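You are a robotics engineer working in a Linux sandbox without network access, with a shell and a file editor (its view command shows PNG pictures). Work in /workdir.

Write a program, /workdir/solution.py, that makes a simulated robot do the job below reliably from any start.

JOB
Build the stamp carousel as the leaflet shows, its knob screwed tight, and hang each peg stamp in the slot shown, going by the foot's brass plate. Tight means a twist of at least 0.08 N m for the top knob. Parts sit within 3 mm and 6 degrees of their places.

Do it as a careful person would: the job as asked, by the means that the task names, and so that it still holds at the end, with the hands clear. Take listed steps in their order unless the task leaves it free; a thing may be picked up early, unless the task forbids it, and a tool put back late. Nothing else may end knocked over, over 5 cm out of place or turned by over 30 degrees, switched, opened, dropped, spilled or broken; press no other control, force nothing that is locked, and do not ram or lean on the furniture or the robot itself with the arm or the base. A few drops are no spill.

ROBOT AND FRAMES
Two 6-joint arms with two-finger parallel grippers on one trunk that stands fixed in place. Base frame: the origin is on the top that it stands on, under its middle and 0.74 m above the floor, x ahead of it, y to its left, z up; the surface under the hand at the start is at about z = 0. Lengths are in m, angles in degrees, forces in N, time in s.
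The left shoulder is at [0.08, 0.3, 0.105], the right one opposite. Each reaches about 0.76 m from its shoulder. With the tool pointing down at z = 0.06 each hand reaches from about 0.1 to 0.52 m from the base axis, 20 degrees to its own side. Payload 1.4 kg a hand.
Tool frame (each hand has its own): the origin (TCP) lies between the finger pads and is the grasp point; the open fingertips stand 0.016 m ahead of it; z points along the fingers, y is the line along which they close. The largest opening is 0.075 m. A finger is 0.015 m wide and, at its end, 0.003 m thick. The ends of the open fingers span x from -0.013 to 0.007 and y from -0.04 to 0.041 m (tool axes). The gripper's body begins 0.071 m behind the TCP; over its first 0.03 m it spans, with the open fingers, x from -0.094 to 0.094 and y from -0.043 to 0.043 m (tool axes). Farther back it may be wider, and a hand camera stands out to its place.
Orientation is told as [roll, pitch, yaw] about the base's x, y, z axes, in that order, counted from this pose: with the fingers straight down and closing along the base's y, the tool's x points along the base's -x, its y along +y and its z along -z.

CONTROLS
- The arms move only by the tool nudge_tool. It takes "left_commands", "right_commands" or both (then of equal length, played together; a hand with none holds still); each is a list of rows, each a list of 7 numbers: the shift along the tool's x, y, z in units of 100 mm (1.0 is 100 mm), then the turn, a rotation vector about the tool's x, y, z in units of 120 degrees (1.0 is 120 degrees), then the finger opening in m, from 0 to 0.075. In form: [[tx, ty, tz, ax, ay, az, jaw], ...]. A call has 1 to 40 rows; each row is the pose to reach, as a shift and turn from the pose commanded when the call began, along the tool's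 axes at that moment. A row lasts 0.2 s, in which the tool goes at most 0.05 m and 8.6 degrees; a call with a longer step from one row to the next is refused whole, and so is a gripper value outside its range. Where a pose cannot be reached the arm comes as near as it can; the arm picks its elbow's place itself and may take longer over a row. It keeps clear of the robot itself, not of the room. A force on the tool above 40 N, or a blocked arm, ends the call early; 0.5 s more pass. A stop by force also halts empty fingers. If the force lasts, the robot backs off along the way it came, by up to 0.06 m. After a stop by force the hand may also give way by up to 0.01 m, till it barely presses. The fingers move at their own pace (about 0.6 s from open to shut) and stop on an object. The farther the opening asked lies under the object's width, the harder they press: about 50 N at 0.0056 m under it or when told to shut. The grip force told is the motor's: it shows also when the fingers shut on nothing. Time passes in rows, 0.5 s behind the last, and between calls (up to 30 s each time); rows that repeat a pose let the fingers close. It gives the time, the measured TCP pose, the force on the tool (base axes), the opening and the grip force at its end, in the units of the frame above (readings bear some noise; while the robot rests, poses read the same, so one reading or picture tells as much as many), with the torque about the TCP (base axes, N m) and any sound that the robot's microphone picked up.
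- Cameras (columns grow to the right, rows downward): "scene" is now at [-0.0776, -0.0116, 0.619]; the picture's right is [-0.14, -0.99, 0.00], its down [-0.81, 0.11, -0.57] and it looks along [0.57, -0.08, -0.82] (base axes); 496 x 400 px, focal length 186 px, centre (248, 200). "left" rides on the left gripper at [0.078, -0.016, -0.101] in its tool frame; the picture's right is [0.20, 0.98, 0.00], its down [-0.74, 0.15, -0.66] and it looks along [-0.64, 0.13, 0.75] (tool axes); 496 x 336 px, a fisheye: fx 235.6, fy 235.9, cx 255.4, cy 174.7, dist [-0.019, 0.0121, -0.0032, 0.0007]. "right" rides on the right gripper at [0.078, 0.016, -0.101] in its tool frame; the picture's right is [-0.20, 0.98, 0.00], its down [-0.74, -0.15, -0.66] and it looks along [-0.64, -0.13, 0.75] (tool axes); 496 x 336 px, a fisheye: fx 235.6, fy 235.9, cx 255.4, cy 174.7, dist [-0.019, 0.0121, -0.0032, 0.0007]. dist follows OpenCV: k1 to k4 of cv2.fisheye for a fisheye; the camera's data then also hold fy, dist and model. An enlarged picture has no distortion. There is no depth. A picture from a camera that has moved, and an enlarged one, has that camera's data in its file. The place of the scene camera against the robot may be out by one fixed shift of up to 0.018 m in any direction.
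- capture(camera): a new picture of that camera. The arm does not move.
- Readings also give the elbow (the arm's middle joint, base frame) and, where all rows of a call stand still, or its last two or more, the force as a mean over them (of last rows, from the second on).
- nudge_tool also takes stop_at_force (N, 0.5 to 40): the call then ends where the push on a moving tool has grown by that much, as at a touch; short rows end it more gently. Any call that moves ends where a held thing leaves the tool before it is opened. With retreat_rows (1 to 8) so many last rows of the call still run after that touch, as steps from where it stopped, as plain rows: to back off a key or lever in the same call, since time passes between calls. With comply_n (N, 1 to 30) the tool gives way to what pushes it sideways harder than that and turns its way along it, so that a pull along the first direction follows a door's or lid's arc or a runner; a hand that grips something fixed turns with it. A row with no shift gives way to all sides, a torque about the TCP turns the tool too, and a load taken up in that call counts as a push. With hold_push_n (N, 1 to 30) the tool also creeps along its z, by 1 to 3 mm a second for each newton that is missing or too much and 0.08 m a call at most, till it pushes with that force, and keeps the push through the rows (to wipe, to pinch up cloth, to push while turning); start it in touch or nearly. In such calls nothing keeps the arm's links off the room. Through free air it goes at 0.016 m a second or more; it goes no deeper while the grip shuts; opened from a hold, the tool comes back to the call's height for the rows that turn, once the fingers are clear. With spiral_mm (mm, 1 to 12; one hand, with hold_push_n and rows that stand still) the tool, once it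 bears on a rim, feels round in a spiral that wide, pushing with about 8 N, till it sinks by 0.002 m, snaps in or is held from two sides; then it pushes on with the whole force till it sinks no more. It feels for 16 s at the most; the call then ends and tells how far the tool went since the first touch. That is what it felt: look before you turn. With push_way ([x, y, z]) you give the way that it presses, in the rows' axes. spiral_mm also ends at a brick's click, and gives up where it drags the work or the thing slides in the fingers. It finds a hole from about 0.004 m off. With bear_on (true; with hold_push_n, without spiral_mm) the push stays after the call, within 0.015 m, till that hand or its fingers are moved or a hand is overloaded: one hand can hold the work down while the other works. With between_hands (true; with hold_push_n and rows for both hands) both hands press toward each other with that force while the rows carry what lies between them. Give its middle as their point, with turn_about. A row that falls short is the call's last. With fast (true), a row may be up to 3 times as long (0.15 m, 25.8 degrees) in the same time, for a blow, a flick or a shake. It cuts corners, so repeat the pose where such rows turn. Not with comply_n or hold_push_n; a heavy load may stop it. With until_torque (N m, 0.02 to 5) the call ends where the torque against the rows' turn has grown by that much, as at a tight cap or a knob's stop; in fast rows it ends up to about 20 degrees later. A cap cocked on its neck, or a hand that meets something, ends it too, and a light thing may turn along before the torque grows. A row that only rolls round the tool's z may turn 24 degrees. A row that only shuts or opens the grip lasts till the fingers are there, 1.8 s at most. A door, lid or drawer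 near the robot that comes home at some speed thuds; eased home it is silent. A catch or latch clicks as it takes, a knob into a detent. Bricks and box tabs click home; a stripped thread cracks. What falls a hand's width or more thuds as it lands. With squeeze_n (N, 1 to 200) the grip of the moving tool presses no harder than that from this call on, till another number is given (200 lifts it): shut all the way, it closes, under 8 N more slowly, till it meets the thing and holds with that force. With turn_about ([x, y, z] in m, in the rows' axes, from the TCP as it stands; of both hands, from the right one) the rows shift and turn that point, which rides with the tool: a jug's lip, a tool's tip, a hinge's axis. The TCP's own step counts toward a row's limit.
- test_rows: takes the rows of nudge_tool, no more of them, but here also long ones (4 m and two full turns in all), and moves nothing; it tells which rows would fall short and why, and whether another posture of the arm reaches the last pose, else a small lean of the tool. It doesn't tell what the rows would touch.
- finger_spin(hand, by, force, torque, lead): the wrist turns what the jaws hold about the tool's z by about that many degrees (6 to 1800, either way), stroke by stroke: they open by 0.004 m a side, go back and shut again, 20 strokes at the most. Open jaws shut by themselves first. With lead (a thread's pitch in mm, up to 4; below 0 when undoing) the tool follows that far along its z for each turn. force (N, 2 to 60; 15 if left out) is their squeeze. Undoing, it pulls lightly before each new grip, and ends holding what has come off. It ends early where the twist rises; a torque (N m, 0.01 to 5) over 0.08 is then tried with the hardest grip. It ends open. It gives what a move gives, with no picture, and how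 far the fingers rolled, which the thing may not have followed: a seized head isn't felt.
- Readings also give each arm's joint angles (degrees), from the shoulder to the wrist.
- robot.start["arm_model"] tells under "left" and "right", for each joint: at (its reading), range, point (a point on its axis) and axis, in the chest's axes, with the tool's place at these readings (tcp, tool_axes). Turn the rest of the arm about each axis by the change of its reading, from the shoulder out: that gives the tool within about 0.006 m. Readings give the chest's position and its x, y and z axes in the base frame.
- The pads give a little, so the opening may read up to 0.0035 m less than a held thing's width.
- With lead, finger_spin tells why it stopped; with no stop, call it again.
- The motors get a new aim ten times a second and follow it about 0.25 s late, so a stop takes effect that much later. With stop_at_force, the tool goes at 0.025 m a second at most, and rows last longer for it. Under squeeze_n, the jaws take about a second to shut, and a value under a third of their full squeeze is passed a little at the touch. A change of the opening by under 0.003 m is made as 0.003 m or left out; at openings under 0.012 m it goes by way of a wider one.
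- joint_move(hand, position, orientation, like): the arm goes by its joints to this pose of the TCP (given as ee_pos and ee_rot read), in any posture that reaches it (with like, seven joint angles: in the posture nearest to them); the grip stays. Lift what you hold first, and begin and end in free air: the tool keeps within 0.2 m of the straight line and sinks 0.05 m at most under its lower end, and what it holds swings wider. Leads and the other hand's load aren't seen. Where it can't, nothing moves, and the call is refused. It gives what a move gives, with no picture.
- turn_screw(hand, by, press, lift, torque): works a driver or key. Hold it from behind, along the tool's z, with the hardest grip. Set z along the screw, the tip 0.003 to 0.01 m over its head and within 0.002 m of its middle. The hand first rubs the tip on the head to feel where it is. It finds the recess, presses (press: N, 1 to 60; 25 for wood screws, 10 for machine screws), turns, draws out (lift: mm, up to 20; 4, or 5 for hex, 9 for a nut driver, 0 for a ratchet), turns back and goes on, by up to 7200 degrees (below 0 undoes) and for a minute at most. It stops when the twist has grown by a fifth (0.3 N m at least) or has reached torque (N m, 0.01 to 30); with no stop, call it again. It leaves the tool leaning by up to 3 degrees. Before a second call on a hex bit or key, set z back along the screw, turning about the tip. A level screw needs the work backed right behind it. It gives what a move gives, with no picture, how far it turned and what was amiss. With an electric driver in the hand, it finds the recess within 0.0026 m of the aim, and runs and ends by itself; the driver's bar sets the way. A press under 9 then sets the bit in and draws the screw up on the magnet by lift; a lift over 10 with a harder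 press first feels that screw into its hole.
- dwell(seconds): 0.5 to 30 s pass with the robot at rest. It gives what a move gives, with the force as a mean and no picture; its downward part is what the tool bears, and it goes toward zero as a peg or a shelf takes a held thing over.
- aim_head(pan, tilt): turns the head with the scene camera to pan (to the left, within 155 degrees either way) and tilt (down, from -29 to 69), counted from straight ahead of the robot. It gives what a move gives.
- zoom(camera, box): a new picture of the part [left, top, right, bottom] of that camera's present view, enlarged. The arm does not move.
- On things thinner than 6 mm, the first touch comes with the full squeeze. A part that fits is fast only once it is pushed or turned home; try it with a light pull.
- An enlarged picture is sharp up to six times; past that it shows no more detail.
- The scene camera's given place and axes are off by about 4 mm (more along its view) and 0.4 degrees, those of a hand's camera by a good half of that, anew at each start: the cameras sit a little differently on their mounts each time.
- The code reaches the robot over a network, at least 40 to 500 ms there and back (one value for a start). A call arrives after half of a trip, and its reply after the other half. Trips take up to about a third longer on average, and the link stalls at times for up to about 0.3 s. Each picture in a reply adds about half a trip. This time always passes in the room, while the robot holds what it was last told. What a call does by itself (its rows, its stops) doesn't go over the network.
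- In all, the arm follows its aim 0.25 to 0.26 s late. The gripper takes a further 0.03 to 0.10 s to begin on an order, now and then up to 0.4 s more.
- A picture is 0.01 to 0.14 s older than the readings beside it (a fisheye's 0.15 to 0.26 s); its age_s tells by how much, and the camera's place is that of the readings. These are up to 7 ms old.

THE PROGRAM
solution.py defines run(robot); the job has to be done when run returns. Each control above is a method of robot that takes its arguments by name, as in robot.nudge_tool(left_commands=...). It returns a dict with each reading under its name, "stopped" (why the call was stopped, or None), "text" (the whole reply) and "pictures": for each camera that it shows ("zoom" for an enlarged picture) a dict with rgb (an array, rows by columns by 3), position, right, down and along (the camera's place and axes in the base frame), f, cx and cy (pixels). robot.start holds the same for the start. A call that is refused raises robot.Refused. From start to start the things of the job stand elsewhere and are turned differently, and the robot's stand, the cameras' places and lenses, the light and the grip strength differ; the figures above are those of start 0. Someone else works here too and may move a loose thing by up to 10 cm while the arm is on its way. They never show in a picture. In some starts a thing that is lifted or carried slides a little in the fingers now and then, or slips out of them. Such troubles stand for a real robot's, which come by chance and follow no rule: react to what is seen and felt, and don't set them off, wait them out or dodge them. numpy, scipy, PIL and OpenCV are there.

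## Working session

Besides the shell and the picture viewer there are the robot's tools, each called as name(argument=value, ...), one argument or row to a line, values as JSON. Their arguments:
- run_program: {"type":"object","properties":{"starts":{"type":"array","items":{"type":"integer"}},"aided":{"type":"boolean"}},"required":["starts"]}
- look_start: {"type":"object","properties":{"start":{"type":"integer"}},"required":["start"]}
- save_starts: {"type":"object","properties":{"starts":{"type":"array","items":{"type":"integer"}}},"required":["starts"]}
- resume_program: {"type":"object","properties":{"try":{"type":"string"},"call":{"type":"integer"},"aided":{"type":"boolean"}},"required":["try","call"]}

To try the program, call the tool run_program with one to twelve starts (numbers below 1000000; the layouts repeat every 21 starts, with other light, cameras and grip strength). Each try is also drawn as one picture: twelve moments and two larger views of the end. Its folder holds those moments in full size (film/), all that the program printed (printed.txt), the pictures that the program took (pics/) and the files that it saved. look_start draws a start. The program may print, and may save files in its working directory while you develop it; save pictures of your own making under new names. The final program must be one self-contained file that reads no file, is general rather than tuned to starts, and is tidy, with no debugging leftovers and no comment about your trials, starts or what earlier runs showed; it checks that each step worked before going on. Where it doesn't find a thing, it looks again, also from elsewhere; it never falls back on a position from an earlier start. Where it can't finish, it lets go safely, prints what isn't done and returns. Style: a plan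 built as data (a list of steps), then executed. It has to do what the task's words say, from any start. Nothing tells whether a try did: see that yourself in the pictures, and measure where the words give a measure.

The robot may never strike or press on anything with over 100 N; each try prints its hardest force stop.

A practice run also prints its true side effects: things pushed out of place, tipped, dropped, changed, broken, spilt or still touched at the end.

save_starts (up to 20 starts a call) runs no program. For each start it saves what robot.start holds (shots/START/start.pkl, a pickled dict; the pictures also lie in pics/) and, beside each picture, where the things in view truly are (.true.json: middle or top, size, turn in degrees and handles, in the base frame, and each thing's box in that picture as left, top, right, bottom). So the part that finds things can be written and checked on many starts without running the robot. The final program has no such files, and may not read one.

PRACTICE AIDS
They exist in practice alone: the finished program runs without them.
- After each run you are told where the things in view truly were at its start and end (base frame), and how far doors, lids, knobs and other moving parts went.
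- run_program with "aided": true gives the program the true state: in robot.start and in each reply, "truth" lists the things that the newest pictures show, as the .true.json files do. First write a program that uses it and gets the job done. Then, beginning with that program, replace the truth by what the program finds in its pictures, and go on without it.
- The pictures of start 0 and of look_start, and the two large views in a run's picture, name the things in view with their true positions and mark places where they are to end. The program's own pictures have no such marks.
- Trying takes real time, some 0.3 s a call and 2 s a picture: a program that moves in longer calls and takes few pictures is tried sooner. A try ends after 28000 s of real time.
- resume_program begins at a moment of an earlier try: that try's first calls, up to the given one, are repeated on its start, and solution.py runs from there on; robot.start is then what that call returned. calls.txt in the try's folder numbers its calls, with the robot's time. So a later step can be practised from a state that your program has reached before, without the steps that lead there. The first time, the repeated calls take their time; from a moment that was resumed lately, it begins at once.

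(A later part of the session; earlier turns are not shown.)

```bash
cd /workdir; ls src; wc -l src/*.py; cat t61.py; cat src/j_grips.py
```

```text
a_geom.py
b_shapes.py
c_view.py
d_match.py
e_belief.py
f_arm.py
g_world.py
h_find.py
i_space.py
j_grips.py
k_moves.py
l_look.py
m_work.py
n_plan.py
   129 src/a_geom.py
   135 src/b_shapes.py
   198 src/c_view.py
    74 src/d_match.py
   204 src/e_belief.py
   142 src/f_arm.py
   247 src/g_world.py
   156 src/h_find.py
   178 src/i_space.py
   315 src/j_grips.py
   142 src/k_moves.py
   150 src/l_look.py
   346 src/m_work.py
   278 src/n_plan.py
  2694 total
from lib import *
run,n=sys.argv[1].split(':'); R=Replay(run); w=World(R); k=Builder(w); set_state(w,pickle.load(open(f'{R.dir}/ck{n}.pkl','rb')))
p=w.parts[sys.argv[2]]; job=[j for s in PLAN for j in s if p.name in j.choices][0]
print(w.pose(p).p*1e3,w.pose(p).axis,(w.pose(p)(p.middle*UP)-w.pose(w.foot).p)*1e3)
def show(pk): return pk and (pk.grip.arm.name,'cost %.1f/%.1f'%(pk.cost,pk.crowding),'ends' if pk.grip.by_ends else 'across',pk.grip.tool(w.pose(p),pk.spin).axis,pk.way_out*1e3)
t=time.time(); print('direct',show(k.pick_for(job,p)),time.time()-t)
for arm,seat in list(k.spare_seats(p))[:4]: print(arm.name,seat.home.p*1e3,show(choose_pick(w,p,seat,[arm])))
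# ---------------------------------------------------------------- choosing how to hold a part

FINGER_END, PAD, HOVER, STROKE = vec(2, 0, 16) * MM, vec(1, 0, 11) * MM, 40 * MM, 100 * DEG
SPINS, PUSH, STAND_OFF = np.arange(36) * 10 * DEG, 42 * MM, 14 * MM
# For each kind of part: its width where it is held, and how far above its underside the fingers end.
HOLD = dict(collar=(26, 1.0), sleeve=(20.6, 23), lwheel=(23.6, 6), swheel=(23.6, 6), knob=(26.2, 9),
            lstamp=(19.8, 35.5), sstamp=(17.2, 30))
# For a part that lies on its side: its width and the distance from its underside at the places where it can be held.
HOLD_ACROSS = dict(collar=[(26, 1)], sleeve=[(20.6, 7), (20.6, 28)], knob=[(25.8, 7), (25.8, 15)],
                   lstamp=[(27.8, 7), (19.8, 41)], sstamp=[(20, 5), (17.2, 35)])


class Grip:
    """One arm's way to hold a part; `on_part` is the tool's pose in the part's frame."""

    def __init__(self, arm, part, on_part, width):
        self.arm, self.part, self.on_part = arm, part, on_part
        self.height, self.pivot, self.tilt = on_part(FINGER_END)[2], on_part(PAD)[2], angle_between(on_part.axis, -UP)
        self.width, self.wide, self.ajar = width, width + 0.015, width + 0.009
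        self.from_above, self.by_ends = self.tilt < 46 * DEG, abs(on_part.R[2, 1]) > 0.7
        self.hover = max(HOVER, FLIGHT_FLOOR - (self.height if self.from_above else 0.005))

    def tool(self, pose, spin):
        """The tool's pose for the part at `pose`, turned by `spin` about the part's axis."""
        return pose @ Pose(R=rot_z(spin)) @ self.on_part

    def spin_on(self, pose):
        """The spin that the hand now has on the part at `pose`."""
        return rotvec(self.tool(pose, 0).R.T @ self.arm.pose.R) @ self.on_part.R[2]

    def arc(self, pose, first, last):
        """Tool poses from one spin to another, the short way round."""
        return [self.tool(pose, first + wrap(last - first) * share) for share in np.linspace(0, 1, 21)[1:]]


def grip_from_above(arm, part, tilt):
    width, height = vec(*HOLD[part.kind]) * MM
    height += max(5 * MM * np.sin(tilt), -9 * MM * np.sin(tilt))
    return Grip(arm, part, Pose(height * UP, tool_axes(0, tilt)) @ Pose(-FINGER_END), width)


def grips_on_table(arm, part, pose, tilts):
    """The grips on a part as it stands, leans or lies. The last two are held across, or a lying one by its two ends."""
    if abs(pose.axis[2]) > 0.95:
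        grips = [grip_from_above(arm, part, tilt * DEG) for tilt in tilts]
        return grips if upright(pose) else [Grip(arm, part, on_its_head(part) @ grip.on_part, grip.width) for grip in grips]
    holds = [(width * MM, along * MM, 0) for width, along in HOLD_ACROSS.get(part.kind, ())]
    holds += [(2 * part.middle, part.middle, np.pi / 2)] * int(abs(pose.axis[2]) < 0.3)
    return [Grip(arm, part, pose.inverse() @ Pose(pose(along * UP), tool_axes(yaw + way, tilt * DEG)) @ Pose(-PAD), width)
            for width, along, way in holds for yaw in azimuth(pose.axis) + vec(0, np.pi)
            for tilt in (-24, -15, -4, 8, 20, 32, 42)]


def spins_on_table(pose):
    return SPINS if abs(pose.axis[2]) > 0.95 else SPINS[:1]


def unease(arm, checks):
    """The cost of a move [(space, tool pose, balls)]: nearness to things, limits, and poses that went wrong."""
    margin, strain, reach, gaps, palm = np.pi, 0.0, 0.0, {}, PALM_BALLS[arm.side]
    for _, pose, _ in checks:
        q = arm.joints_for(pose)
        margin = min(margin, joint_margin(q))
        if margin < 2.5 * DEG or spare_reach(q) < 12 * MM or (pose(palm[:, :3])[:, 2] - palm[:, 3]).min() < 10 * MM:
            return np.inf
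        stretch = max(0, 0.06 - spare_reach(q))
        strain = max(strain, ((q[4] - np.pi / 2) / (50 * DEG)) ** 2 + (q[5] / (100 * DEG)) ** 2 + (stretch / 0.015) ** 2)
    for space, pose, balls in checks:
        gaps[space] = np.minimum(gaps.get(space, 1.0), space.room(arm, pose, balls)[1:])
        if gaps[space].min() < 0.8 * MM:
            return np.inf
        reach = max(reach, space.outreach(pose, balls))
    crowding = sum(np.sum((np.maximum(0, 12 - gap / MM) / 3.5) ** 2) for gap in gaps.values())
    repeats = sum(5 * np.exp(-(norm(twist[3:]) / (25 * DEG)) ** 2 - (norm(twist[:2]) / 0.05) ** 2)
                  for twist in map(pose.twist_to, arm.mishaps))
    return crowding + repeats + (max(0, 12 - margin / DEG) / 4) ** 2 + (max(0, reach / MM - 15) / 10) ** 2 + 0.5 * strain


class Pick:
    """A way to take a part: the grip, its spin about the part, and a sideways shift before the lift.

    `cost` is that of the whole move, `crowding` that of the taking alone.
    """

    def __init__(self, cost, crowding, grip, spin, way_out):
        self.cost, self.crowding, self.grip, self.spin, self.way_out = cost, crowding, grip, spin, way_out


def way_out(world, part, space):
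    """A sideways shift after which the part can be lifted straight up."""
    pose, skin = world.pose(part), skin_points(part)
    away = unit((pose.p - world.pose(world.foot).p) * [1, 1, 0])
    shifts = [0 * UP] + [length * rot_z(angle * DEG) @ away
                         for length in (0.008, 0.016, 0.028) for angle in (0, 40, -40) if not caught(pose)]
    room = [min(space.gaps(pose.shifted(shift + up * UP), skin)[1:].min() for up in (0.003, 0.02, HOVER, 0.06))
            for shift in shifts]
    return shifts[int(np.argmax(np.minimum(room, 0.005)))]


def choose_pick(world, part, seat, arms):
    """The easiest way to take the part from the table so that it can go to its seat, or None."""
    space, pose, best = Space(world, [part]), world.pose(part), Pick(1e3, 0, None, 0, 0 * UP)
    out, spins = way_out(world, part, space), spins_on_table(pose)
    for arm in arms:
        for grip in grips_on_table(arm, part, pose, seat.tilts):
            spread, shut = hand_balls(arm, grip.wide), hand_balls(arm, grip.width)
            tools = [grip.tool(pose, spin) for spin in spins]
            way = [(up * UP, spread) for up in (0, 0.012, 0.025, grip.hover)]
            way += [(out + up * UP, shut) for up in (0.003, HOVER) if out.any()]
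            picks = np.array([unease(arm, [(space, tool.shifted(shift), balls) for shift, balls in way]) for tool in tools])
            price = seat.price(grip) if picks.min() < best.cost else np.inf
            if picks.min() + price < best.cost:
                screening = vec(*(space.screening(tool(arm.mount.p) + 0.016 * UP, pose(grip.pivot * UP)) for tool in tools))
                costs = (picks + 2 * screening)[:, None] + [seat.cost(grip, spin) for spin in seat.spins] + price
                if part.keyed:
                    costs[np.abs(wrap(spins[:, None] - seat.spins, np.pi / 2)) > DEG] = np.inf
                if costs.min() < best.cost:
                    k = costs.min(1).argmin()
                    best = Pick(costs.min(), picks[k], grip, spins[k], out)
    return best if best.grip else None


def choose_turn(seat, grips):
    """The easiest of these grips and its turn at the seat, or None."""
    options = [(seat.price(grip) + seat.cost(grip, turn), grip, turn)
               for grip in grips for turn in seat.spins[::9 if grip.part.keyed else 1]]
    cost, grip, turn = min(options, key=lambda option: option[0])
    return (grip, turn) if cost < np.inf else None


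class Seat:
    """A place for a part: `home` on its `parent`. It tells what a grip costs there, at each of its `spins`."""
    spins, best_tilt = SPINS, 22

    def blockers(self):
        return []

    def price(self, grip):
        """The hand's camera sees best from low down, with the fingers leaning away from it."""
        return ((grip.tilt / DEG - self.best_tilt) / 14) ** 2 + 4 * (grip.on_part.R[2, 0] > 0)


class SpindleSeat(Seat):
    """A place on the spindle, at a height above the table."""
    tilts, best_tilt = (28, 34, 22, 38, 16), 26

    def __init__(self, world, part, height):
        self.parent, self.height, self.home = world.foot, height, Pose(height * UP)
        self.space, self.foot = Space(world, [part]), world.pose(world.foot)
        self.over = self.foot.shifted((SPINDLE_TOP + 0.016) * UP)

    def landings(self, part):
        """Where a part that falls onto the spindle can come to rest: on its seat, or caught at the top."""
        cocked = [Pose(141 * MM * UP, rot(37 * DEG * level(angle))) @ Pose(-part.middle * UP) for angle in SPINS[::3]]
        return [self.home] + dict(collar=cocked, sleeve=[], knob=[Pose(143 * MM * UP)]).get(part.kind, [Pose(133 * MM * UP)])

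    def lowest(self, grip):
        """How far down the hand can take the part before the spindle's top meets the gripper."""
        return max(self.height + 1 * MM, SPINDLE_TOP + 7 * MM - grip.height - 78 * MM / np.cos(min(grip.tilt, 45 * DEG)))

    def price(self, grip):
        return super().price(grip) + ((self.lowest(grip) - self.height) / 0.025) ** 2

    def cost(self, grip, spin):
        balls, way = hand_balls(grip.arm, grip.ajar), (self.foot.shifted(self.lowest(grip) * UP), self.over)
        return unease(grip.arm, [(self.space, grip.tool(pose, spin), balls) for pose in way])


class StudSeat(SpindleSeat):
    """The threaded stud on the spindle's top. A spin is that at which a stroke of the knob begins."""
    tilts = (26, 30, 34, 22)

    def cost(self, grip, spin):
        balls, seated = hand_balls(grip.arm, grip.wide), self.foot @ self.home
        way = [(seated, spin - STROKE), (seated, spin - STROKE / 2), (seated, spin), (self.over, spin)]
        return unease(grip.arm, [(self.space, grip.tool(*place), balls) for place in way])


class SlotSeat(Seat):
    """A wheel's slot. Its frame is that of a stamp hanging there, with x pointing out of the slot."""
    tilts = (22, 30, 14, 6, 36, -4, -14, -24)

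    def __init__(self, world, part, wheel, number):
        slots, first, radius = SLOTS[wheel]
        size, angle = DIM[part.kind], first + number * 2 * np.pi / slots
        self.parent, self.neck = world.parts[wheel], size['z3'] * MM
        self.home = Pose(radius * level(angle) + (DIM[wheel]['t'] * MM - self.neck) * UP, rot_z(angle))
        self.rim = DIM[wheel]['R'] * MM - radius
        self.entry = self.rim + (size['R'] + 4) * MM
        self.wheel, self.skin, self.space = world.pose(self.parent), skin_points(part), Space(world, [part])
        self.axes, self.over = self.wheel.R @ self.home.R, self.wheel @ self.at(0, HOVER)

    def at(self, out, up):
        return self.home @ Pose([out, 0, up])

    def landings(self, part):
        """Where a stamp that falls in the slot can stay hanging."""
        return [self.at(out, 0) for out in vec(0, 6, 12) * MM]

    def blockers(self):
        """The loose parts that stand in the stamp's way into the slot."""
        way = [self.wheel @ self.at(self.entry * share, 5 * MM) for share in (0, 0.5, 1)]
        return self.space.neighbours(way, self.skin, 4 * MM)

    def cost(self, grip, spin):
        """Beside the ease of the move, the camera should look along the slot, and not through the spindle."""
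        shut, ajar = hand_balls(grip.arm, grip.width), hand_balls(grip.arm, grip.ajar)
        way = [(0, 0.0025, ajar), (0, 0.015, ajar), (0, HOVER, ajar),
               (self.entry / 2, 0.005, shut), (self.entry, 0.005, shut), (self.entry, HOVER, shut)]
        tool = grip.tool(Pose(), spin)
        eye = tool(grip.arm.mount.p)
        view = 3 * tool.R[0, 1] ** 2 + 4 * (eye[0] < 0) * np.exp(-(eye[1] / eye[0] * norm(self.home.p[:2]) / 0.014) ** 2)
        checks = [(self.space, grip.tool(self.wheel @ self.at(out, up), spin), balls) for out, up, balls in way]
        return view + unease(grip.arm, checks)


class TableSeat(Seat):
    """A free place on the table."""
    tilts = (22, 30, 14, 6, 36, -4, -14, -24)

    def __init__(self, space, home):
        self.parent, self.space, self.home, self.spins = None, space, home, spins_on_table(home)

    def price(self, grip):
        return super().price(grip) if upright(self.home) else 4.0 * grip.by_ends

    def cost(self, grip, spin):
        balls, way = hand_balls(grip.arm, grip.wide), [self.home.shifted(up * UP) for up in (0, 0.02, grip.hover)]
        return unease(grip.arm, [(self.space, grip.tool(pose, spin), balls) for pose in way])


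class OtherHand(Seat):
    """The other hand, which takes a toppled part by its upper end on the way to a `seat`."""
    spins, tilts = SPINS[:1], (22, 30, 14)

    def __init__(self, world, part, seat):
        self.world, self.part, self.space = world, part, Space(world, [part])
        grips = [grip_from_above(arm, part, tilt * DEG) for arm in world.arms.values() for tilt in seat.tilts[:3]]
        self.takers = [(min([seat.cost(grip, spin) for spin in seat.spins] + [30]) + seat.price(grip), grip) for grip in grips]

    def meetings(self, held):
        """The ways (cost, grip, spin) in which the other hand gets past the one that has the part."""
        giver = placed(np.vstack([hand_balls(held.arm, opening) for opening in (held.width, held.ajar)]), held.on_part)
        for cost, grip in self.takers:
            balls = np.vstack([hand_balls(grip.arm, opening) for opening in (grip.width, grip.wide)])
            for spin in SPINS[::3] if grip.arm is not held.arm else ():
                gap = np.inf
                for back in (0, 0.015, HOVER):
                    if gap > 5 * MM:
                        taker = placed(balls, grip.tool(Pose(back * UP), spin))
                        gap = min(gap, (cdist(taker[:, :3], giver[:, :3]) - taker[:, 3:] - giver[:, 3]).min())
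                if gap > 5 * MM:
                    yield cost + (max(0, 18 - gap / MM) / 3) ** 2, grip, spin

    def price(self, grip):
        return min((meeting[0] for meeting in self.meetings(grip)), default=np.inf)

    def cost(self, grip, spin):
        return 0.0

    def choose(self, held):
        """Tries places in the air at random. Gives the part's pose, and the other hand's grip and spin, or None."""
        meetings, giver, best, least = sorted(self.meetings(held), key=lambda meeting: meeting[0])[:30], held.arm, None, np.inf
        foot, chance = self.world.pose(self.world.foot).p, np.random.default_rng(0)
        for k in range(12000 * bool(meetings)):
            cost, grip, spin = meetings[k % len(meetings)]
            point = chance.uniform((0.16, -0.16, 0.12), (0.38, 0.16, 0.27))
            yaw, tilt, roll = chance.uniform((-70, 10, -100), (70, 110, 100)) * DEG
            taker = Pose(point, tool_axes(azimuth(point - grip.arm.shoulder) + yaw, tilt) @ rot_z(roll))
            pose = taker @ grip.tool(Pose(), spin).inverse()
            tool = held.tool(pose, 0)
            cost += (point[2] / 0.12) ** 2 + 4 * np.exp(-(norm((point - foot)[:2]) / 0.11) ** 2)
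            apart = giver.side * (tool(-0.2 * UP) - taker(-0.2 * UP))[1]
            margins = (joint_margin(arm.solve(place)) for arm, place in ((giver, tool), (grip.arm, taker)))
            if cost < least and apart > 0.12 and all(margin > 8 * DEG for margin in margins):
                for hand, poses in ((held, [tool]), (grip, [taker, taker.shifted(HOVER * pose.axis)])):
                    balls = hand_balls(hand.arm, hand.wide) + [0, 0, 0, 0.012]
                    cost += unease(hand.arm, [(self.space, place, balls) for place in poses])
                    cost += 20 * (min(self.space.gaps(place, balls)[0] for place in poses) < 0.025)
                if cost < least:
                    best, least = (pose, grip, spin), cost
        return best


def choose_push(world, part):
    """The easiest way to slide the carousel off a part by its large wheel: arm, tool pose at the rim, direction. Or None."""
    wheel, built = world.parts['lwheel'], [world.foot] + [other for other in world.parts.values() if other.mounted]
    hub, skin = world.pose(wheel), np.vstack([placed(skin_points(other), world.pose(other)) for other in built])
    before, touching, after = Space(world), Space(world, [wheel]), Space(world, built + [part])
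    options, toward = [], unit((world.pose(part)(part.middle * UP) - hub.p) * [1, 1, 0])
    for way in (level(azimuth(hub.R[:, 0]) + k * np.pi / 4) for k in range(8)):
        if way @ toward < -0.3 and after.gaps(Pose(PUSH * way), skin)[1:].min() > 5 * MM:
            rim = hub.p - (DIM['lwheel']['R'] + 4) * MM * way - 6 * MM * UP
            for arm, yaw, tilt in product(world.arms.values(), SPINS, (-10, 5, 20)):
                tool = Pose(rim, tool_axes(yaw, tilt * DEG)) @ Pose(-FINGER_END)
                stops = (before, HOVER * UP - STAND_OFF * way), (before, -STAND_OFF * way), (touching, 0), (after, PUSH * way)
                cost = unease(arm, [(space, tool.shifted(shift), hand_balls(arm, 0)) for space, shift in stops])
                options.append((cost + 20 * way @ toward, arm, tool, way))
    cost, *push = min(options, key=lambda option: option[0], default=[np.inf])
    return push if cost < np.inf else None


def spare_places(world, part, arm, count=3):
    """Roomy places on the table, away from the carousel and within easy reach of the arm, the best first."""
    space, foot = Space(world, [part]), world.pose(world.foot).p
    places = table_grid(((0.14, 0.49), (-0.28, 0.29)), 0.01).reshape(-1, 3)
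    room = (np.linalg.norm(places[:, None, :2] - space.rows[:, :2], axis=2) - space.rows[:, 6]).min(1)
    room = np.minimum(room, np.linalg.norm(places - foot, axis=1) - 0.135) - cylinders_of(part)[:, 1].max()
    stretch = np.abs(np.linalg.norm((places - arm.shoulder)[:, :2], axis=1) - 0.3)
    score = np.where(room > 0.012, np.minimum(room, 0.055) - 0.5 * np.maximum(stretch - 0.06, 0), -np.inf)
    for _ in range(count):
        if score.max() > -np.inf:
            best = places[score.argmax()]
            score[np.linalg.norm(places - best, axis=1) < 0.05] = -np.inf
            yield best
```

```bash
cd /workdir; cat src/n_plan.py; cat src/i_space.py
```

```text
# ---------------------------------------------------------------- the plan

# The ways of fitting a part: its kind of seat, the skill that fits it, and the skill that finishes and confirms it.
THREADING = SpindleSeat, Worker.thread, Worker.confirm_threaded
HANGING = SlotSeat, Worker.hang, Worker.confirm_hung
SCREWING = StudSeat, Worker.start_knob, Worker.tighten


class Job:
    """Any one of these parts is to go to a seat."""

    def __init__(self, name, choices, way, *place):
        self.name, self.choices, self.place = name, choices, place
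        self.seat_kind, self.fit, self.finish = way
        self.part, self.looks, self.misses, self.done = None, 0, 0, False

    def seat(self, world, part):
        return self.seat_kind(world, part, *self.place)


def make_plan():
    """The leaflet's steps in their order. The jobs within one step may go in any order."""
    collars, sleeves = ('collar1', 'collar2'), ('sleeve1', 'sleeve2')
    return [
        [Job('the lower collar', collars, THREADING, 12 * MM)],
        [Job('the lower sleeve', sleeves, THREADING, 20 * MM)],
        [Job('the large wheel', ['lwheel'], THREADING, 56 * MM)],
        [Job(f'the large {colour} stamp', [colour], HANGING, 'lwheel', slot) for slot, colour in enumerate(LARGE)],
        [Job('the upper sleeve', sleeves, THREADING, 74 * MM)],
        [Job('the small wheel', ['swheel'], THREADING, 110 * MM)],
        [Job(f'the small {colour} stamp', [colour], HANGING, 'swheel', slot) for slot, colour in enumerate(SMALL)],
        [Job('the upper collar', collars, THREADING, 128 * MM)],
        [Job('the knob', ['knob'], SCREWING, 136 * MM)],
    ]


class Builder(Worker):
    """Carries out the plan."""
    ATTEMPTS = 12

    def part_for(self, job):
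        """The job's part: the one on its seat or in a hand, else the one on the table that is nearest to the foot."""
        if job.part and job.part.mounted and job.part.known:
            return job.part
        parts = [part for part in map(self.world.parts.get, job.choices) if part.known and not part.mounted]
        if not parts or not self.world.foot.known:
            raise Trouble('a part is not found')
        return min(parts, key=lambda part: (not part.held, self.from_foot(part)))

    def from_foot(self, part):
        return norm(self.world.pose(part).p - self.world.pose(self.world.foot).p)

    def in_order(self, jobs):
        """The jobs that are not done, one by one: next is that whose part is nearest to the foot, of those whose seat is free."""
        def rank(job):
            try:
                part = self.part_for(job)
            except Trouble:
                return 2, 0
            return bool(job.seat(self.world, part).blockers()), self.from_foot(part)

        waiting = [job for job in jobs if not job.done]
        while waiting:
            yield waiting.pop(waiting.index(min(waiting, key=rank)))

    def spare_seats(self, part):
        """Places on the table for a part, each with its arm. It stays the way up that it is; a lying one is laid across."""
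        world, pose = self.world, self.world.pose(part)
        slope = -pose.axis @ part.parent.pose.axis if part.held else pose.axis[2]
        rest = Pose() if slope > 0.7 else on_its_side(part) if slope > -0.75 else on_its_head(part)
        for arm in [part.parent] if part.held else sorted(self.arms, key=lambda arm: norm(arm.shoulder - pose.p)):
            for place in spare_places(world, part, arm):
                for across in vec(80, -80)[:1 + (abs(rest.axis[2]) < 0.5)] * DEG:
                    yield arm, TableSeat(Space(world, [part]), Pose(place, rot_z(azimuth(place - arm.shoulder) + across)) @ rest)

    def move_to_spare(self, part):
        """Moves a part, or puts a held one down, to a roomy place. Tells whether there was a way to."""
        for arm, seat in list(self.spare_seats(part)):
            if not part.held:
                pick = choose_pick(self.world, part, seat, [arm])
                if not pick:
                    continue
                self.take(part, pick)
            choice = choose_turn(seat, [self.grip_on(part)])
            if choice:
                self.put_down(part, seat, *choice)
                return True
        return False

    def set_aside(self, part):
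        """Gets a part out of the way. Where the fingers find no room round it, the carousel or a neighbour makes way."""
        if not self.move_to_spare(part):
            covered = self.world.parts['lwheel'].mounted and not part.perched and self.from_foot(part) < 0.125
            if part.loose and not (covered and self.push_carousel(part)):
                for neighbour in Space(self.world, [part]).neighbours([self.world.pose(part)], skin_points(part), 0.03):
                    if self.move_to_spare(neighbour):
                        break
            raise Trouble(f'there is no way to set {part.name} aside')

    def clear_away(self, but=None):
        """Sets aside what is in a hand or has fallen onto a disc."""
        for part in sorted(self.world.parts.values(), key=lambda part: not part.held):
            if part is not but and (part.held or part.perched):
                self.set_aside(part)

    def make_room(self, plan):
        """Goes through the plan in thought, and sets aside the parts that the growing carousel would shut in."""
        world, shut_in = self.world, []
        self.clear_away()
        with world.supposing():
            for job in (job for step in plan for job in self.in_order(step)):
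                part = self.part_for(job)
                seat = job.seat(world, part)
                if world.parts['lwheel'].mounted and self.from_foot(part) < 0.18:
                    pick = choose_pick(world, part, seat, self.arms)
                    if not pick or pick.crowding > 8:
                        shut_in.append(part)
                world.put(part, seat.parent, seat.home, np.zeros(6))
        for part in shut_in:
            self.set_aside(part)

    def pick_for(self, job, part):
        """The easiest way to take a part for its seat. Either end of a toppled collar or sleeve may become the upper one."""
        world, seat, pose = self.world, job.seat(self.world, part), self.world.pose(part)
        if upright(pose):
            return choose_pick(world, part, seat, self.arms)
        picks = {}
        for way_up in [pose, pose @ on_its_head(part)][:1 + part.reversible]:
            world.lay(part, way_up, 2, 3)
            picks[way_up] = choose_pick(world, part, OtherHand(world, part, seat), self.arms)
        way_up = min(picks, key=lambda way_up: picks[way_up].cost if picks[way_up] else np.inf)
        world.lay(part, way_up, 2, 3)
        return picks[way_up]

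    def fetch(self, job, part):
        """Frees the job's seat and takes its part."""
        world = self.world
        while job.seat(world, part).blockers():
            self.set_aside(job.seat(world, part).blockers()[0])
        if part.name == 'lwheel' or part.last_place is not None and not part.keyed and part not in self.steady:
            self.examine(part)
        pick = self.pick_for(job, part)
        if not pick:
            self.set_aside(part)
            raise Trouble(f'{part.name} was hard to reach')
        self.take(part, pick)

    def grip_for(self, part, seat):
        """The grip and turn in which a held part goes to its seat, or None. One held across changes hands first, as a rule."""
        grip = self.grip_on(part)
        choice = choose_turn(seat, [grip]) if grip.from_above or part.kind == 'collar' and grip.tilt < 80 * DEG else None
        if not choice and not grip.from_above and self.pass_over(part, seat):
            choice = choose_turn(seat, [self.grip_on(part)])
        return choice

    def mount(self, job, part):
        """Brings the job's part to its seat. Returns the arm that did it."""
        if part.held and job.misses >= 2:
            self.set_aside(part)
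            part.last_place = self.world.pose(part).p
        if not part.held:
            job.misses = 0
            self.fetch(job, part)
        seat = job.seat(self.world, part)
        choice = not seat.blockers() and self.grip_for(part, seat)
        if not choice:
            self.set_aside(part)
            raise Trouble(f'{part.name} needs another grip')
        job.part, job.looks, job.misses = part, 0, job.misses + 1
        self.world.bound_for = {part: seat}
        job.fit(self, part, seat, *choice)
        return choice[0].arm

    def revisit(self, job, part):
        """Brings a hand over a part that is on its seat. Returns that arm."""
        seat = job.seat(self.world, part)
        grip, turn = self.grip_at(part, seat)
        self.hover(grip.arm, grip.tool(seat.over, turn), grip.ajar)
        return grip.arm

    def note_landing(self, part, seat):
        """Counts a fallen part as mounted if it has landed on its seat, or in its slot."""
        place = self.world.pose(seat.parent).inverse() @ self.world.pose(part)
        nearest = min(seat.landings(part), key=lambda landing: norm(landing.p - place.p))
        if upright(place) and norm(nearest.p - place.p) < 4 * MM and nearest.p[2] < seat.home.p[2] + 1 * MM:
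            self.world.put(part, seat.parent, nearest, (1.5, 1.5, 1, 1.5, 1.5, 3 * part.keyed), part.middle)

    def attempt(self, job):
        """Fits the job's part and makes sure of it. A part that went home by feel, and that two looks do not refute, counts."""
        world, part = self.world, self.part_for(job)
        self.clear_away(but=part)
        if part.perched and part is job.part:
            self.note_landing(part, job.seat(world, part))
        arm = self.revisit(job, part) if part.mounted else self.mount(job, part)
        seat = job.seat(world, part)
        seen, job.looks = job.finish(self, part, seat, arm), job.looks + 1
        if seen is False:
            if not part.keyed:
                self.seek_fallen(part)
            raise Trouble(f'{part.name} is not seen on its seat')
        if seen is None and job.looks < 2:
            raise Trouble(f'{part.name} needs a second look')
        job.done = True

    def seek_fallen(self, part):
        """Looks on the table for a part that was not seen on its seat. If it is not there, the seat has to be looked at again."""
        place = part.parent, self.world.local(part), HUNG, part.pivot
        self.world.lose(part)
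        try:
            self.recover()
        finally:
            if not part.known:
                self.world.put(part, *place)

    def recover(self):
        """Brings the hands into free air and apart, and looks for missing parts."""
        for arm in self.arms:
            self.back_out(arm)
        if self.world.unknown():
            self.survey()
        elif not any(map(self.parked, self.arms)):
            self.park_both()

    def persist(self, name, action, *arguments):
        """Tries an action till it works or the attempts are used up, shunning the poses at which it went wrong."""
        self.steady = set()
        for arm in self.arms:
            arm.target, arm.mishaps = None, []
        for attempt in range(self.ATTEMPTS):
            try:
                if attempt:
                    self.recover()
                return action(*arguments)
            except Trouble as trouble:
                print(f'{name}: {trouble}')
                for arm in self.arms:
                    arm.target, arm.mishaps = None, arm.mishaps + [arm.target] * bool(arm.target)

    def inspect(self, jobs):
        """Looks at the carousel from the head, and reopens the jobs whose stamps seem to have left their seats."""
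        world = self.world
        self.park_both()
        seen = world.measure(world.zoom('scene', world.pose(world.foot)(SPINDLE_TOP / 2 * UP), 0.22))
        for job in jobs:
            if job.done and job.seat_kind is SlotSeat:
                job.done = seen.get(job.part.name) is not False and self.off_seat(job.part, job.seat(world, job.part)) < 2.5 * MM

    def complete(self, jobs):
        """Works through the jobs, inspects them and mends what is amiss. Tells whether all are done."""
        for job in self.in_order(jobs):
            self.persist(job.name, self.attempt, job)
        if len(jobs) > 1:
            self.persist('the inspection', self.inspect, jobs)
            for job in self.in_order(jobs):
                self.persist(job.name, self.attempt, job)
        return all(job.done for job in jobs)

    def wind_up(self):
        self.recover()
        try:
            self.clear_away()
        finally:
            self.park_both()

    def build(self, plan):
        jobs = [job for step in plan for job in step]
        self.persist('finding the parts', self.get_ready)
        self.persist('making room', self.make_room, plan)
        for step in plan + [jobs]:
            if not self.complete(step):
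                break
        self.persist('clearing the hands', self.wind_up)
        undone = [job.name for job in jobs if not job.done]
        print('Not done: ' + ', '.join(undone) if undone else 'The carousel is built.')


def run(robot):
    Builder(World(robot)).build(make_plan())
# ---------------------------------------------------------------- room to move

def finger_points():
    z, back, thick = np.array(FINGER_SECTIONS[::-1], float).T
    points = []
    for depth in (16, 12, 8, 3, -3, -10, -18, -27, -36, -45, -54, -62):
        rear = np.interp(depth, z, back)
        for x in np.linspace(rear, 7, int(np.clip((7 - rear) / 5, 3, 9))):
            points += [[x, 0, depth, 0], [x, np.interp(depth, z, thick), depth, 0]]
    return np.array(points) * MM


def palm_balls(side):
    balls = [[x, y, -68, 6] for x in np.linspace(-88, 1, 10) for y in np.linspace(-37, 37, 8)]
    balls += [[x, y, -82, 13] for x in np.linspace(-81, -6, 5) for y in (-30, 0, 30)]
    balls += [[-44, 0, z, 32] for z in (-110, -140, -170)] + [[-84, 0, -102, 19]]
    balls += [[-16 + 88 * t, -16 * side * t, -123 + 7 * t, 8] for t in np.linspace(0, 1, 9)] + [[88, -18 * side, -112, 20]]
    return np.array(balls) * MM


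def cylinders_of(part):
    """Upright cylinders around the part's pieces: height of the middle, radius, half height."""
    rows = []
    for piece in part.shape:
        if piece.kind != 'mark':
            top = piece.points[:, 2].max()
            bottom = piece.points[:, 2].min() - piece.thickness
            rows.append([(top + bottom) / 2, np.hypot(*piece.points[:, :2].T).max(), (top - bottom) / 2])
    return np.array(rows)


def skin_points(part):
    """Points on the part's surface, as balls of no size."""
    rings = [circle(radius, middle + up * half, int(12 + radius / 0.002))
             for middle, radius, half in cylinders_of(part) for up in (-1, 0, 1)]
    return np.pad(np.vstack(rings), ((0, 0), (0, 1)))


FLIGHT_FLOOR, SPINDLE_TOP = 62 * MM, DIM['foot']['z3'] * MM
FINGER_POINTS = finger_points()
PALM_BALLS = {side: palm_balls(side) for side in (1, -1)}
# The robot's mast, and the columns and base plates of its arms: middle, axis, radius, half height.
FIXTURES = [[0, 0, 0.35, 0, 0, 1, 0.065, 0.35],
            [0.06, 0.3, 0.04, 0, 0, 1, 0.055, 0.04], [0.06, 0.3, 0.005, 0, 1, 0, 0.058, 0.124],
            [0.06, -0.3, 0.04, 0, 0, 1, 0.055, 0.04], [0.06, -0.3, 0.005, 0, 1, 0, 0.058, 0.124]]


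def placed(balls, pose):
    return np.c_[pose(balls[:, :3]), balls[:, 3]]


def hand_balls(arm, opening, load=None):
    """Balls (x, y, z, radius) in the tool's frame for a hand and its load (part, pose in the hand)."""
    finger = FINGER_POINTS + [0, opening / 2, 0, 0]
    balls = [finger, finger * [1, -1, 1, 1], PALM_BALLS[arm.side]]
    if load:
        balls.append(placed(skin_points(load[0]), load[1]))
    return np.vstack(balls)


def elbow_room(arm, q, balls):
    """How far a hand stays out of the zones round its own upper arm and the other shoulder, which the robot does not enter."""
    tool, joints, _ = arm.chain(q)
    points, way = tool(balls[:, :3]), unit(joints[2] - joints[1])
    along = ((points - joints[1]) @ way).clip(0, UPPER_ARM)
    own = np.linalg.norm(points - joints[1] - along[:, None] * way, axis=1) - np.interp(along, (0, 0.04), (0.048, 0.04))
    other = np.linalg.norm(points - vec(0.08, -0.3 * arm.side, 0.105), axis=1) - 0.055
    return min((np.minimum(own, other) - balls[:, 3]).min(), 0.03)


class Space:
    """What a hand has to keep clear of: the table and its clutter, the robot's fixtures, the parts, and further `balls`."""

    def __init__(self, world, without=(), balls=()):
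        frames, rows, self.owners = world.frames(world.belief.x), list(FIXTURES), [None] * (2 + len(FIXTURES))
        for part in world.parts.values():
            if part.known and part not in without and not part.held:
                pose = frames[part][0]
                rows += [[*pose(middle * UP), *pose.axis, radius, half] for middle, radius, half in cylinders_of(part)]
                self.owners += [part] * len(cylinders_of(part))
        self.rows = np.array(rows + [[*ball[:3], *UP, ball[3], ball[3]] for ball in balls])
        self.clutter, self.fence = world.clutter, world.fence
        self.floor = FLIGHT_FLOOR if world.foot.known else SPINDLE_TOP + 0.025

    def gaps(self, pose, balls):
        """The distance of the balls from the table, from the clutter and from each other thing, up to 3 cm."""
        points, radii = pose(balls[:, :3]), balls[:, 3:]
        size = np.hypot(self.rows[:, 6], self.rows[:, 7])[:, None] + 0.03
        low, high = (points - radii).min(0), (points + radii).max(0)
        near = np.all((self.rows[:, :3] + size > low) & (self.rows[:, :3] - size < high), 1)
        middle, axis, (radius, half) = self.rows[near, :3], self.rows[near, 3:6], self.rows[near, 6:].T
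        along = points @ axis.T - np.sum(middle * axis, 1)
        square_distance = np.sum(points ** 2, 1)[:, None] - 2 * points @ middle.T + np.sum(middle ** 2, 1)
        side, end = np.sqrt(np.maximum(square_distance - along ** 2, 0)) - radius, np.abs(along) - half
        distance = np.minimum(np.maximum(side, end), 0) + np.hypot(np.maximum(side, 0), np.maximum(end, 0))
        gaps = np.full(len(self.rows), 0.03)
        gaps[near] = (distance - radii).min(0)
        outside = [(points @ faces[:, :3].T + faces[:, 3]).max(1, keepdims=True) - radii for faces in self.clutter]
        clutter = min(map(np.min, outside), default=1)
        return np.minimum(np.r_[(points[:, 2:] - radii).min(), clutter, gaps], 0.03)

    def room(self, arm, pose, balls):
        """The gaps of an arm's hand, followed by that to the robot's own arms."""
        return np.r_[self.gaps(pose, balls), elbow_room(arm, arm.joints_for(pose), balls)]

    def neighbours(self, poses, balls, within):
        """The loose parts that come this near to the balls at any of these poses, the nearest first."""
        gaps = np.min([self.gaps(pose, balls) for pose in poses], 0)
        near = dict.fromkeys(self.owners[k] for k in np.argsort(gaps) if gaps[k] < within)
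        return [part for part in near if part and part.loose and part.name != 'foot']

    def screening(self, eye, point):
        """How much stands in the line of sight: 0 for nothing, 1 or more for each thing that blocks it."""
        sight = np.pad(np.linspace(eye, point, 30), ((0, 0), (0, 1)))
        return float(np.sum(np.maximum(0, 1 - self.gaps(Pose(), sight)[1:] / 0.012)))

    def outreach(self, pose, balls):
        """How far low parts of the hand stand out of the area where the parts were laid out."""
        points = pose(balls[:, :3])
        beyond = (points[:, :2] @ self.fence[:, :2].T + self.fence[:, 2]).max(1) + balls[:, 3]
        return float((beyond - 0.3 * (points[:, 2] - balls[:, 3])).max())


def fence_around(points):
    """The sides (normal, offset) of the smallest box along the base's axes that holds these places."""
    low, high = np.min(points, 0), np.max(points, 0)
    return np.array([[1, 0, -high[0]], [0, 1, -high[1]], [-1, 0, 0.0], [0, -1, low[1]]])


def line(a, b, step=0.012):
    """Poses from a to b, without a."""
    twist = a.twist_to(b)
    count = int(np.ceil(max(norm(twist[:3]) / step, norm(twist[3:]) / (5 * DEG), 1)))
    return [a.nudged(twist * (k + 1) / count) for k in range(count)]


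def swing(arm, a, b):
    """Tool poses on the way between two sets of joint angles, without the first."""
    count = int(np.ceil(max(np.abs(b - a).max() / (4 * DEG), norm(arm.pose_at(a).p - arm.pose_at(b).p) / 0.012, 1)))
    return [arm.pose_at(a + (b - a) * (k + 1) / count) for k in range(count)]


def raised(arm, pose, height):
    """Joint angles for this pose lifted to a height, drawn away from the nearer shoulder, and leaning out if need be."""
    rise, away = max(0, height - pose.p[2]), (pose.p - arm.shoulder * [1, arm.side * np.sign(pose.p[1]), 1]) * [1, 1, 0]
    top = pose.p + rise * UP + np.clip(0.17 - norm(away), 0, 2 * rise) * unit(away)
    across = np.cross(unit((top - arm.shoulder) * [1, 1, 0]), UP)
    for lean in np.arange(0, 61, 4) * DEG:
        q = arm.joints_for(Pose(top, rot(across * lean) @ pose.R))
        if joint_margin(q) > (3 * DEG if rise else 0):
            return q
    return None


def route(space, arm, start, goal, balls):
    """The lowest way from one pose to another that keeps well clear of everything, or None."""
    first, last = arm.joints_for(start), arm.joints_for(goal)
    if first is None or joint_margin(last) < 0:
        return None
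    ends = [(pose.p, space.room(arm, pose, balls)) for pose in (start, goal)]
    best, best_slack, tops = None, -0.008, [first, last]
    lowest = min(pose.p[2] + max(0, space.floor - (pose(balls[:, :3])[:, 2] - balls[:, 3]).min()) for pose in (start, goal))
    for height in np.arange(lowest, max(0.3, lowest, start.p[2], goal.p[2]) + 0.01, 0.015):
        tops = [top if q is None else q for top, q in zip(tops, (raised(arm, start, height), raised(arm, goal, height)))]
        corners = [first, *tops, last]
        legs = [swing(arm, a, b) for a, b in zip(corners, corners[1:]) if norm(a - b) > 1e-4]
        slack = 0.0
        for pose in (pose for leg in legs for pose in leg):
            wanted = np.min([gaps - 0.002 + 0.1 * norm(pose.p - p) for p, gaps in ends], 0).clip(None, 0.016)
            gaps = space.room(arm, pose, balls)
            slack = min(slack, (gaps - wanted).min() if np.all(gaps > wanted.clip(None, 0.004)) else -1)
            if slack < best_slack:
                break
        if slack == 0:
            return legs
        if slack > best_slack:
            best, best_slack = legs, slack
    return best
```

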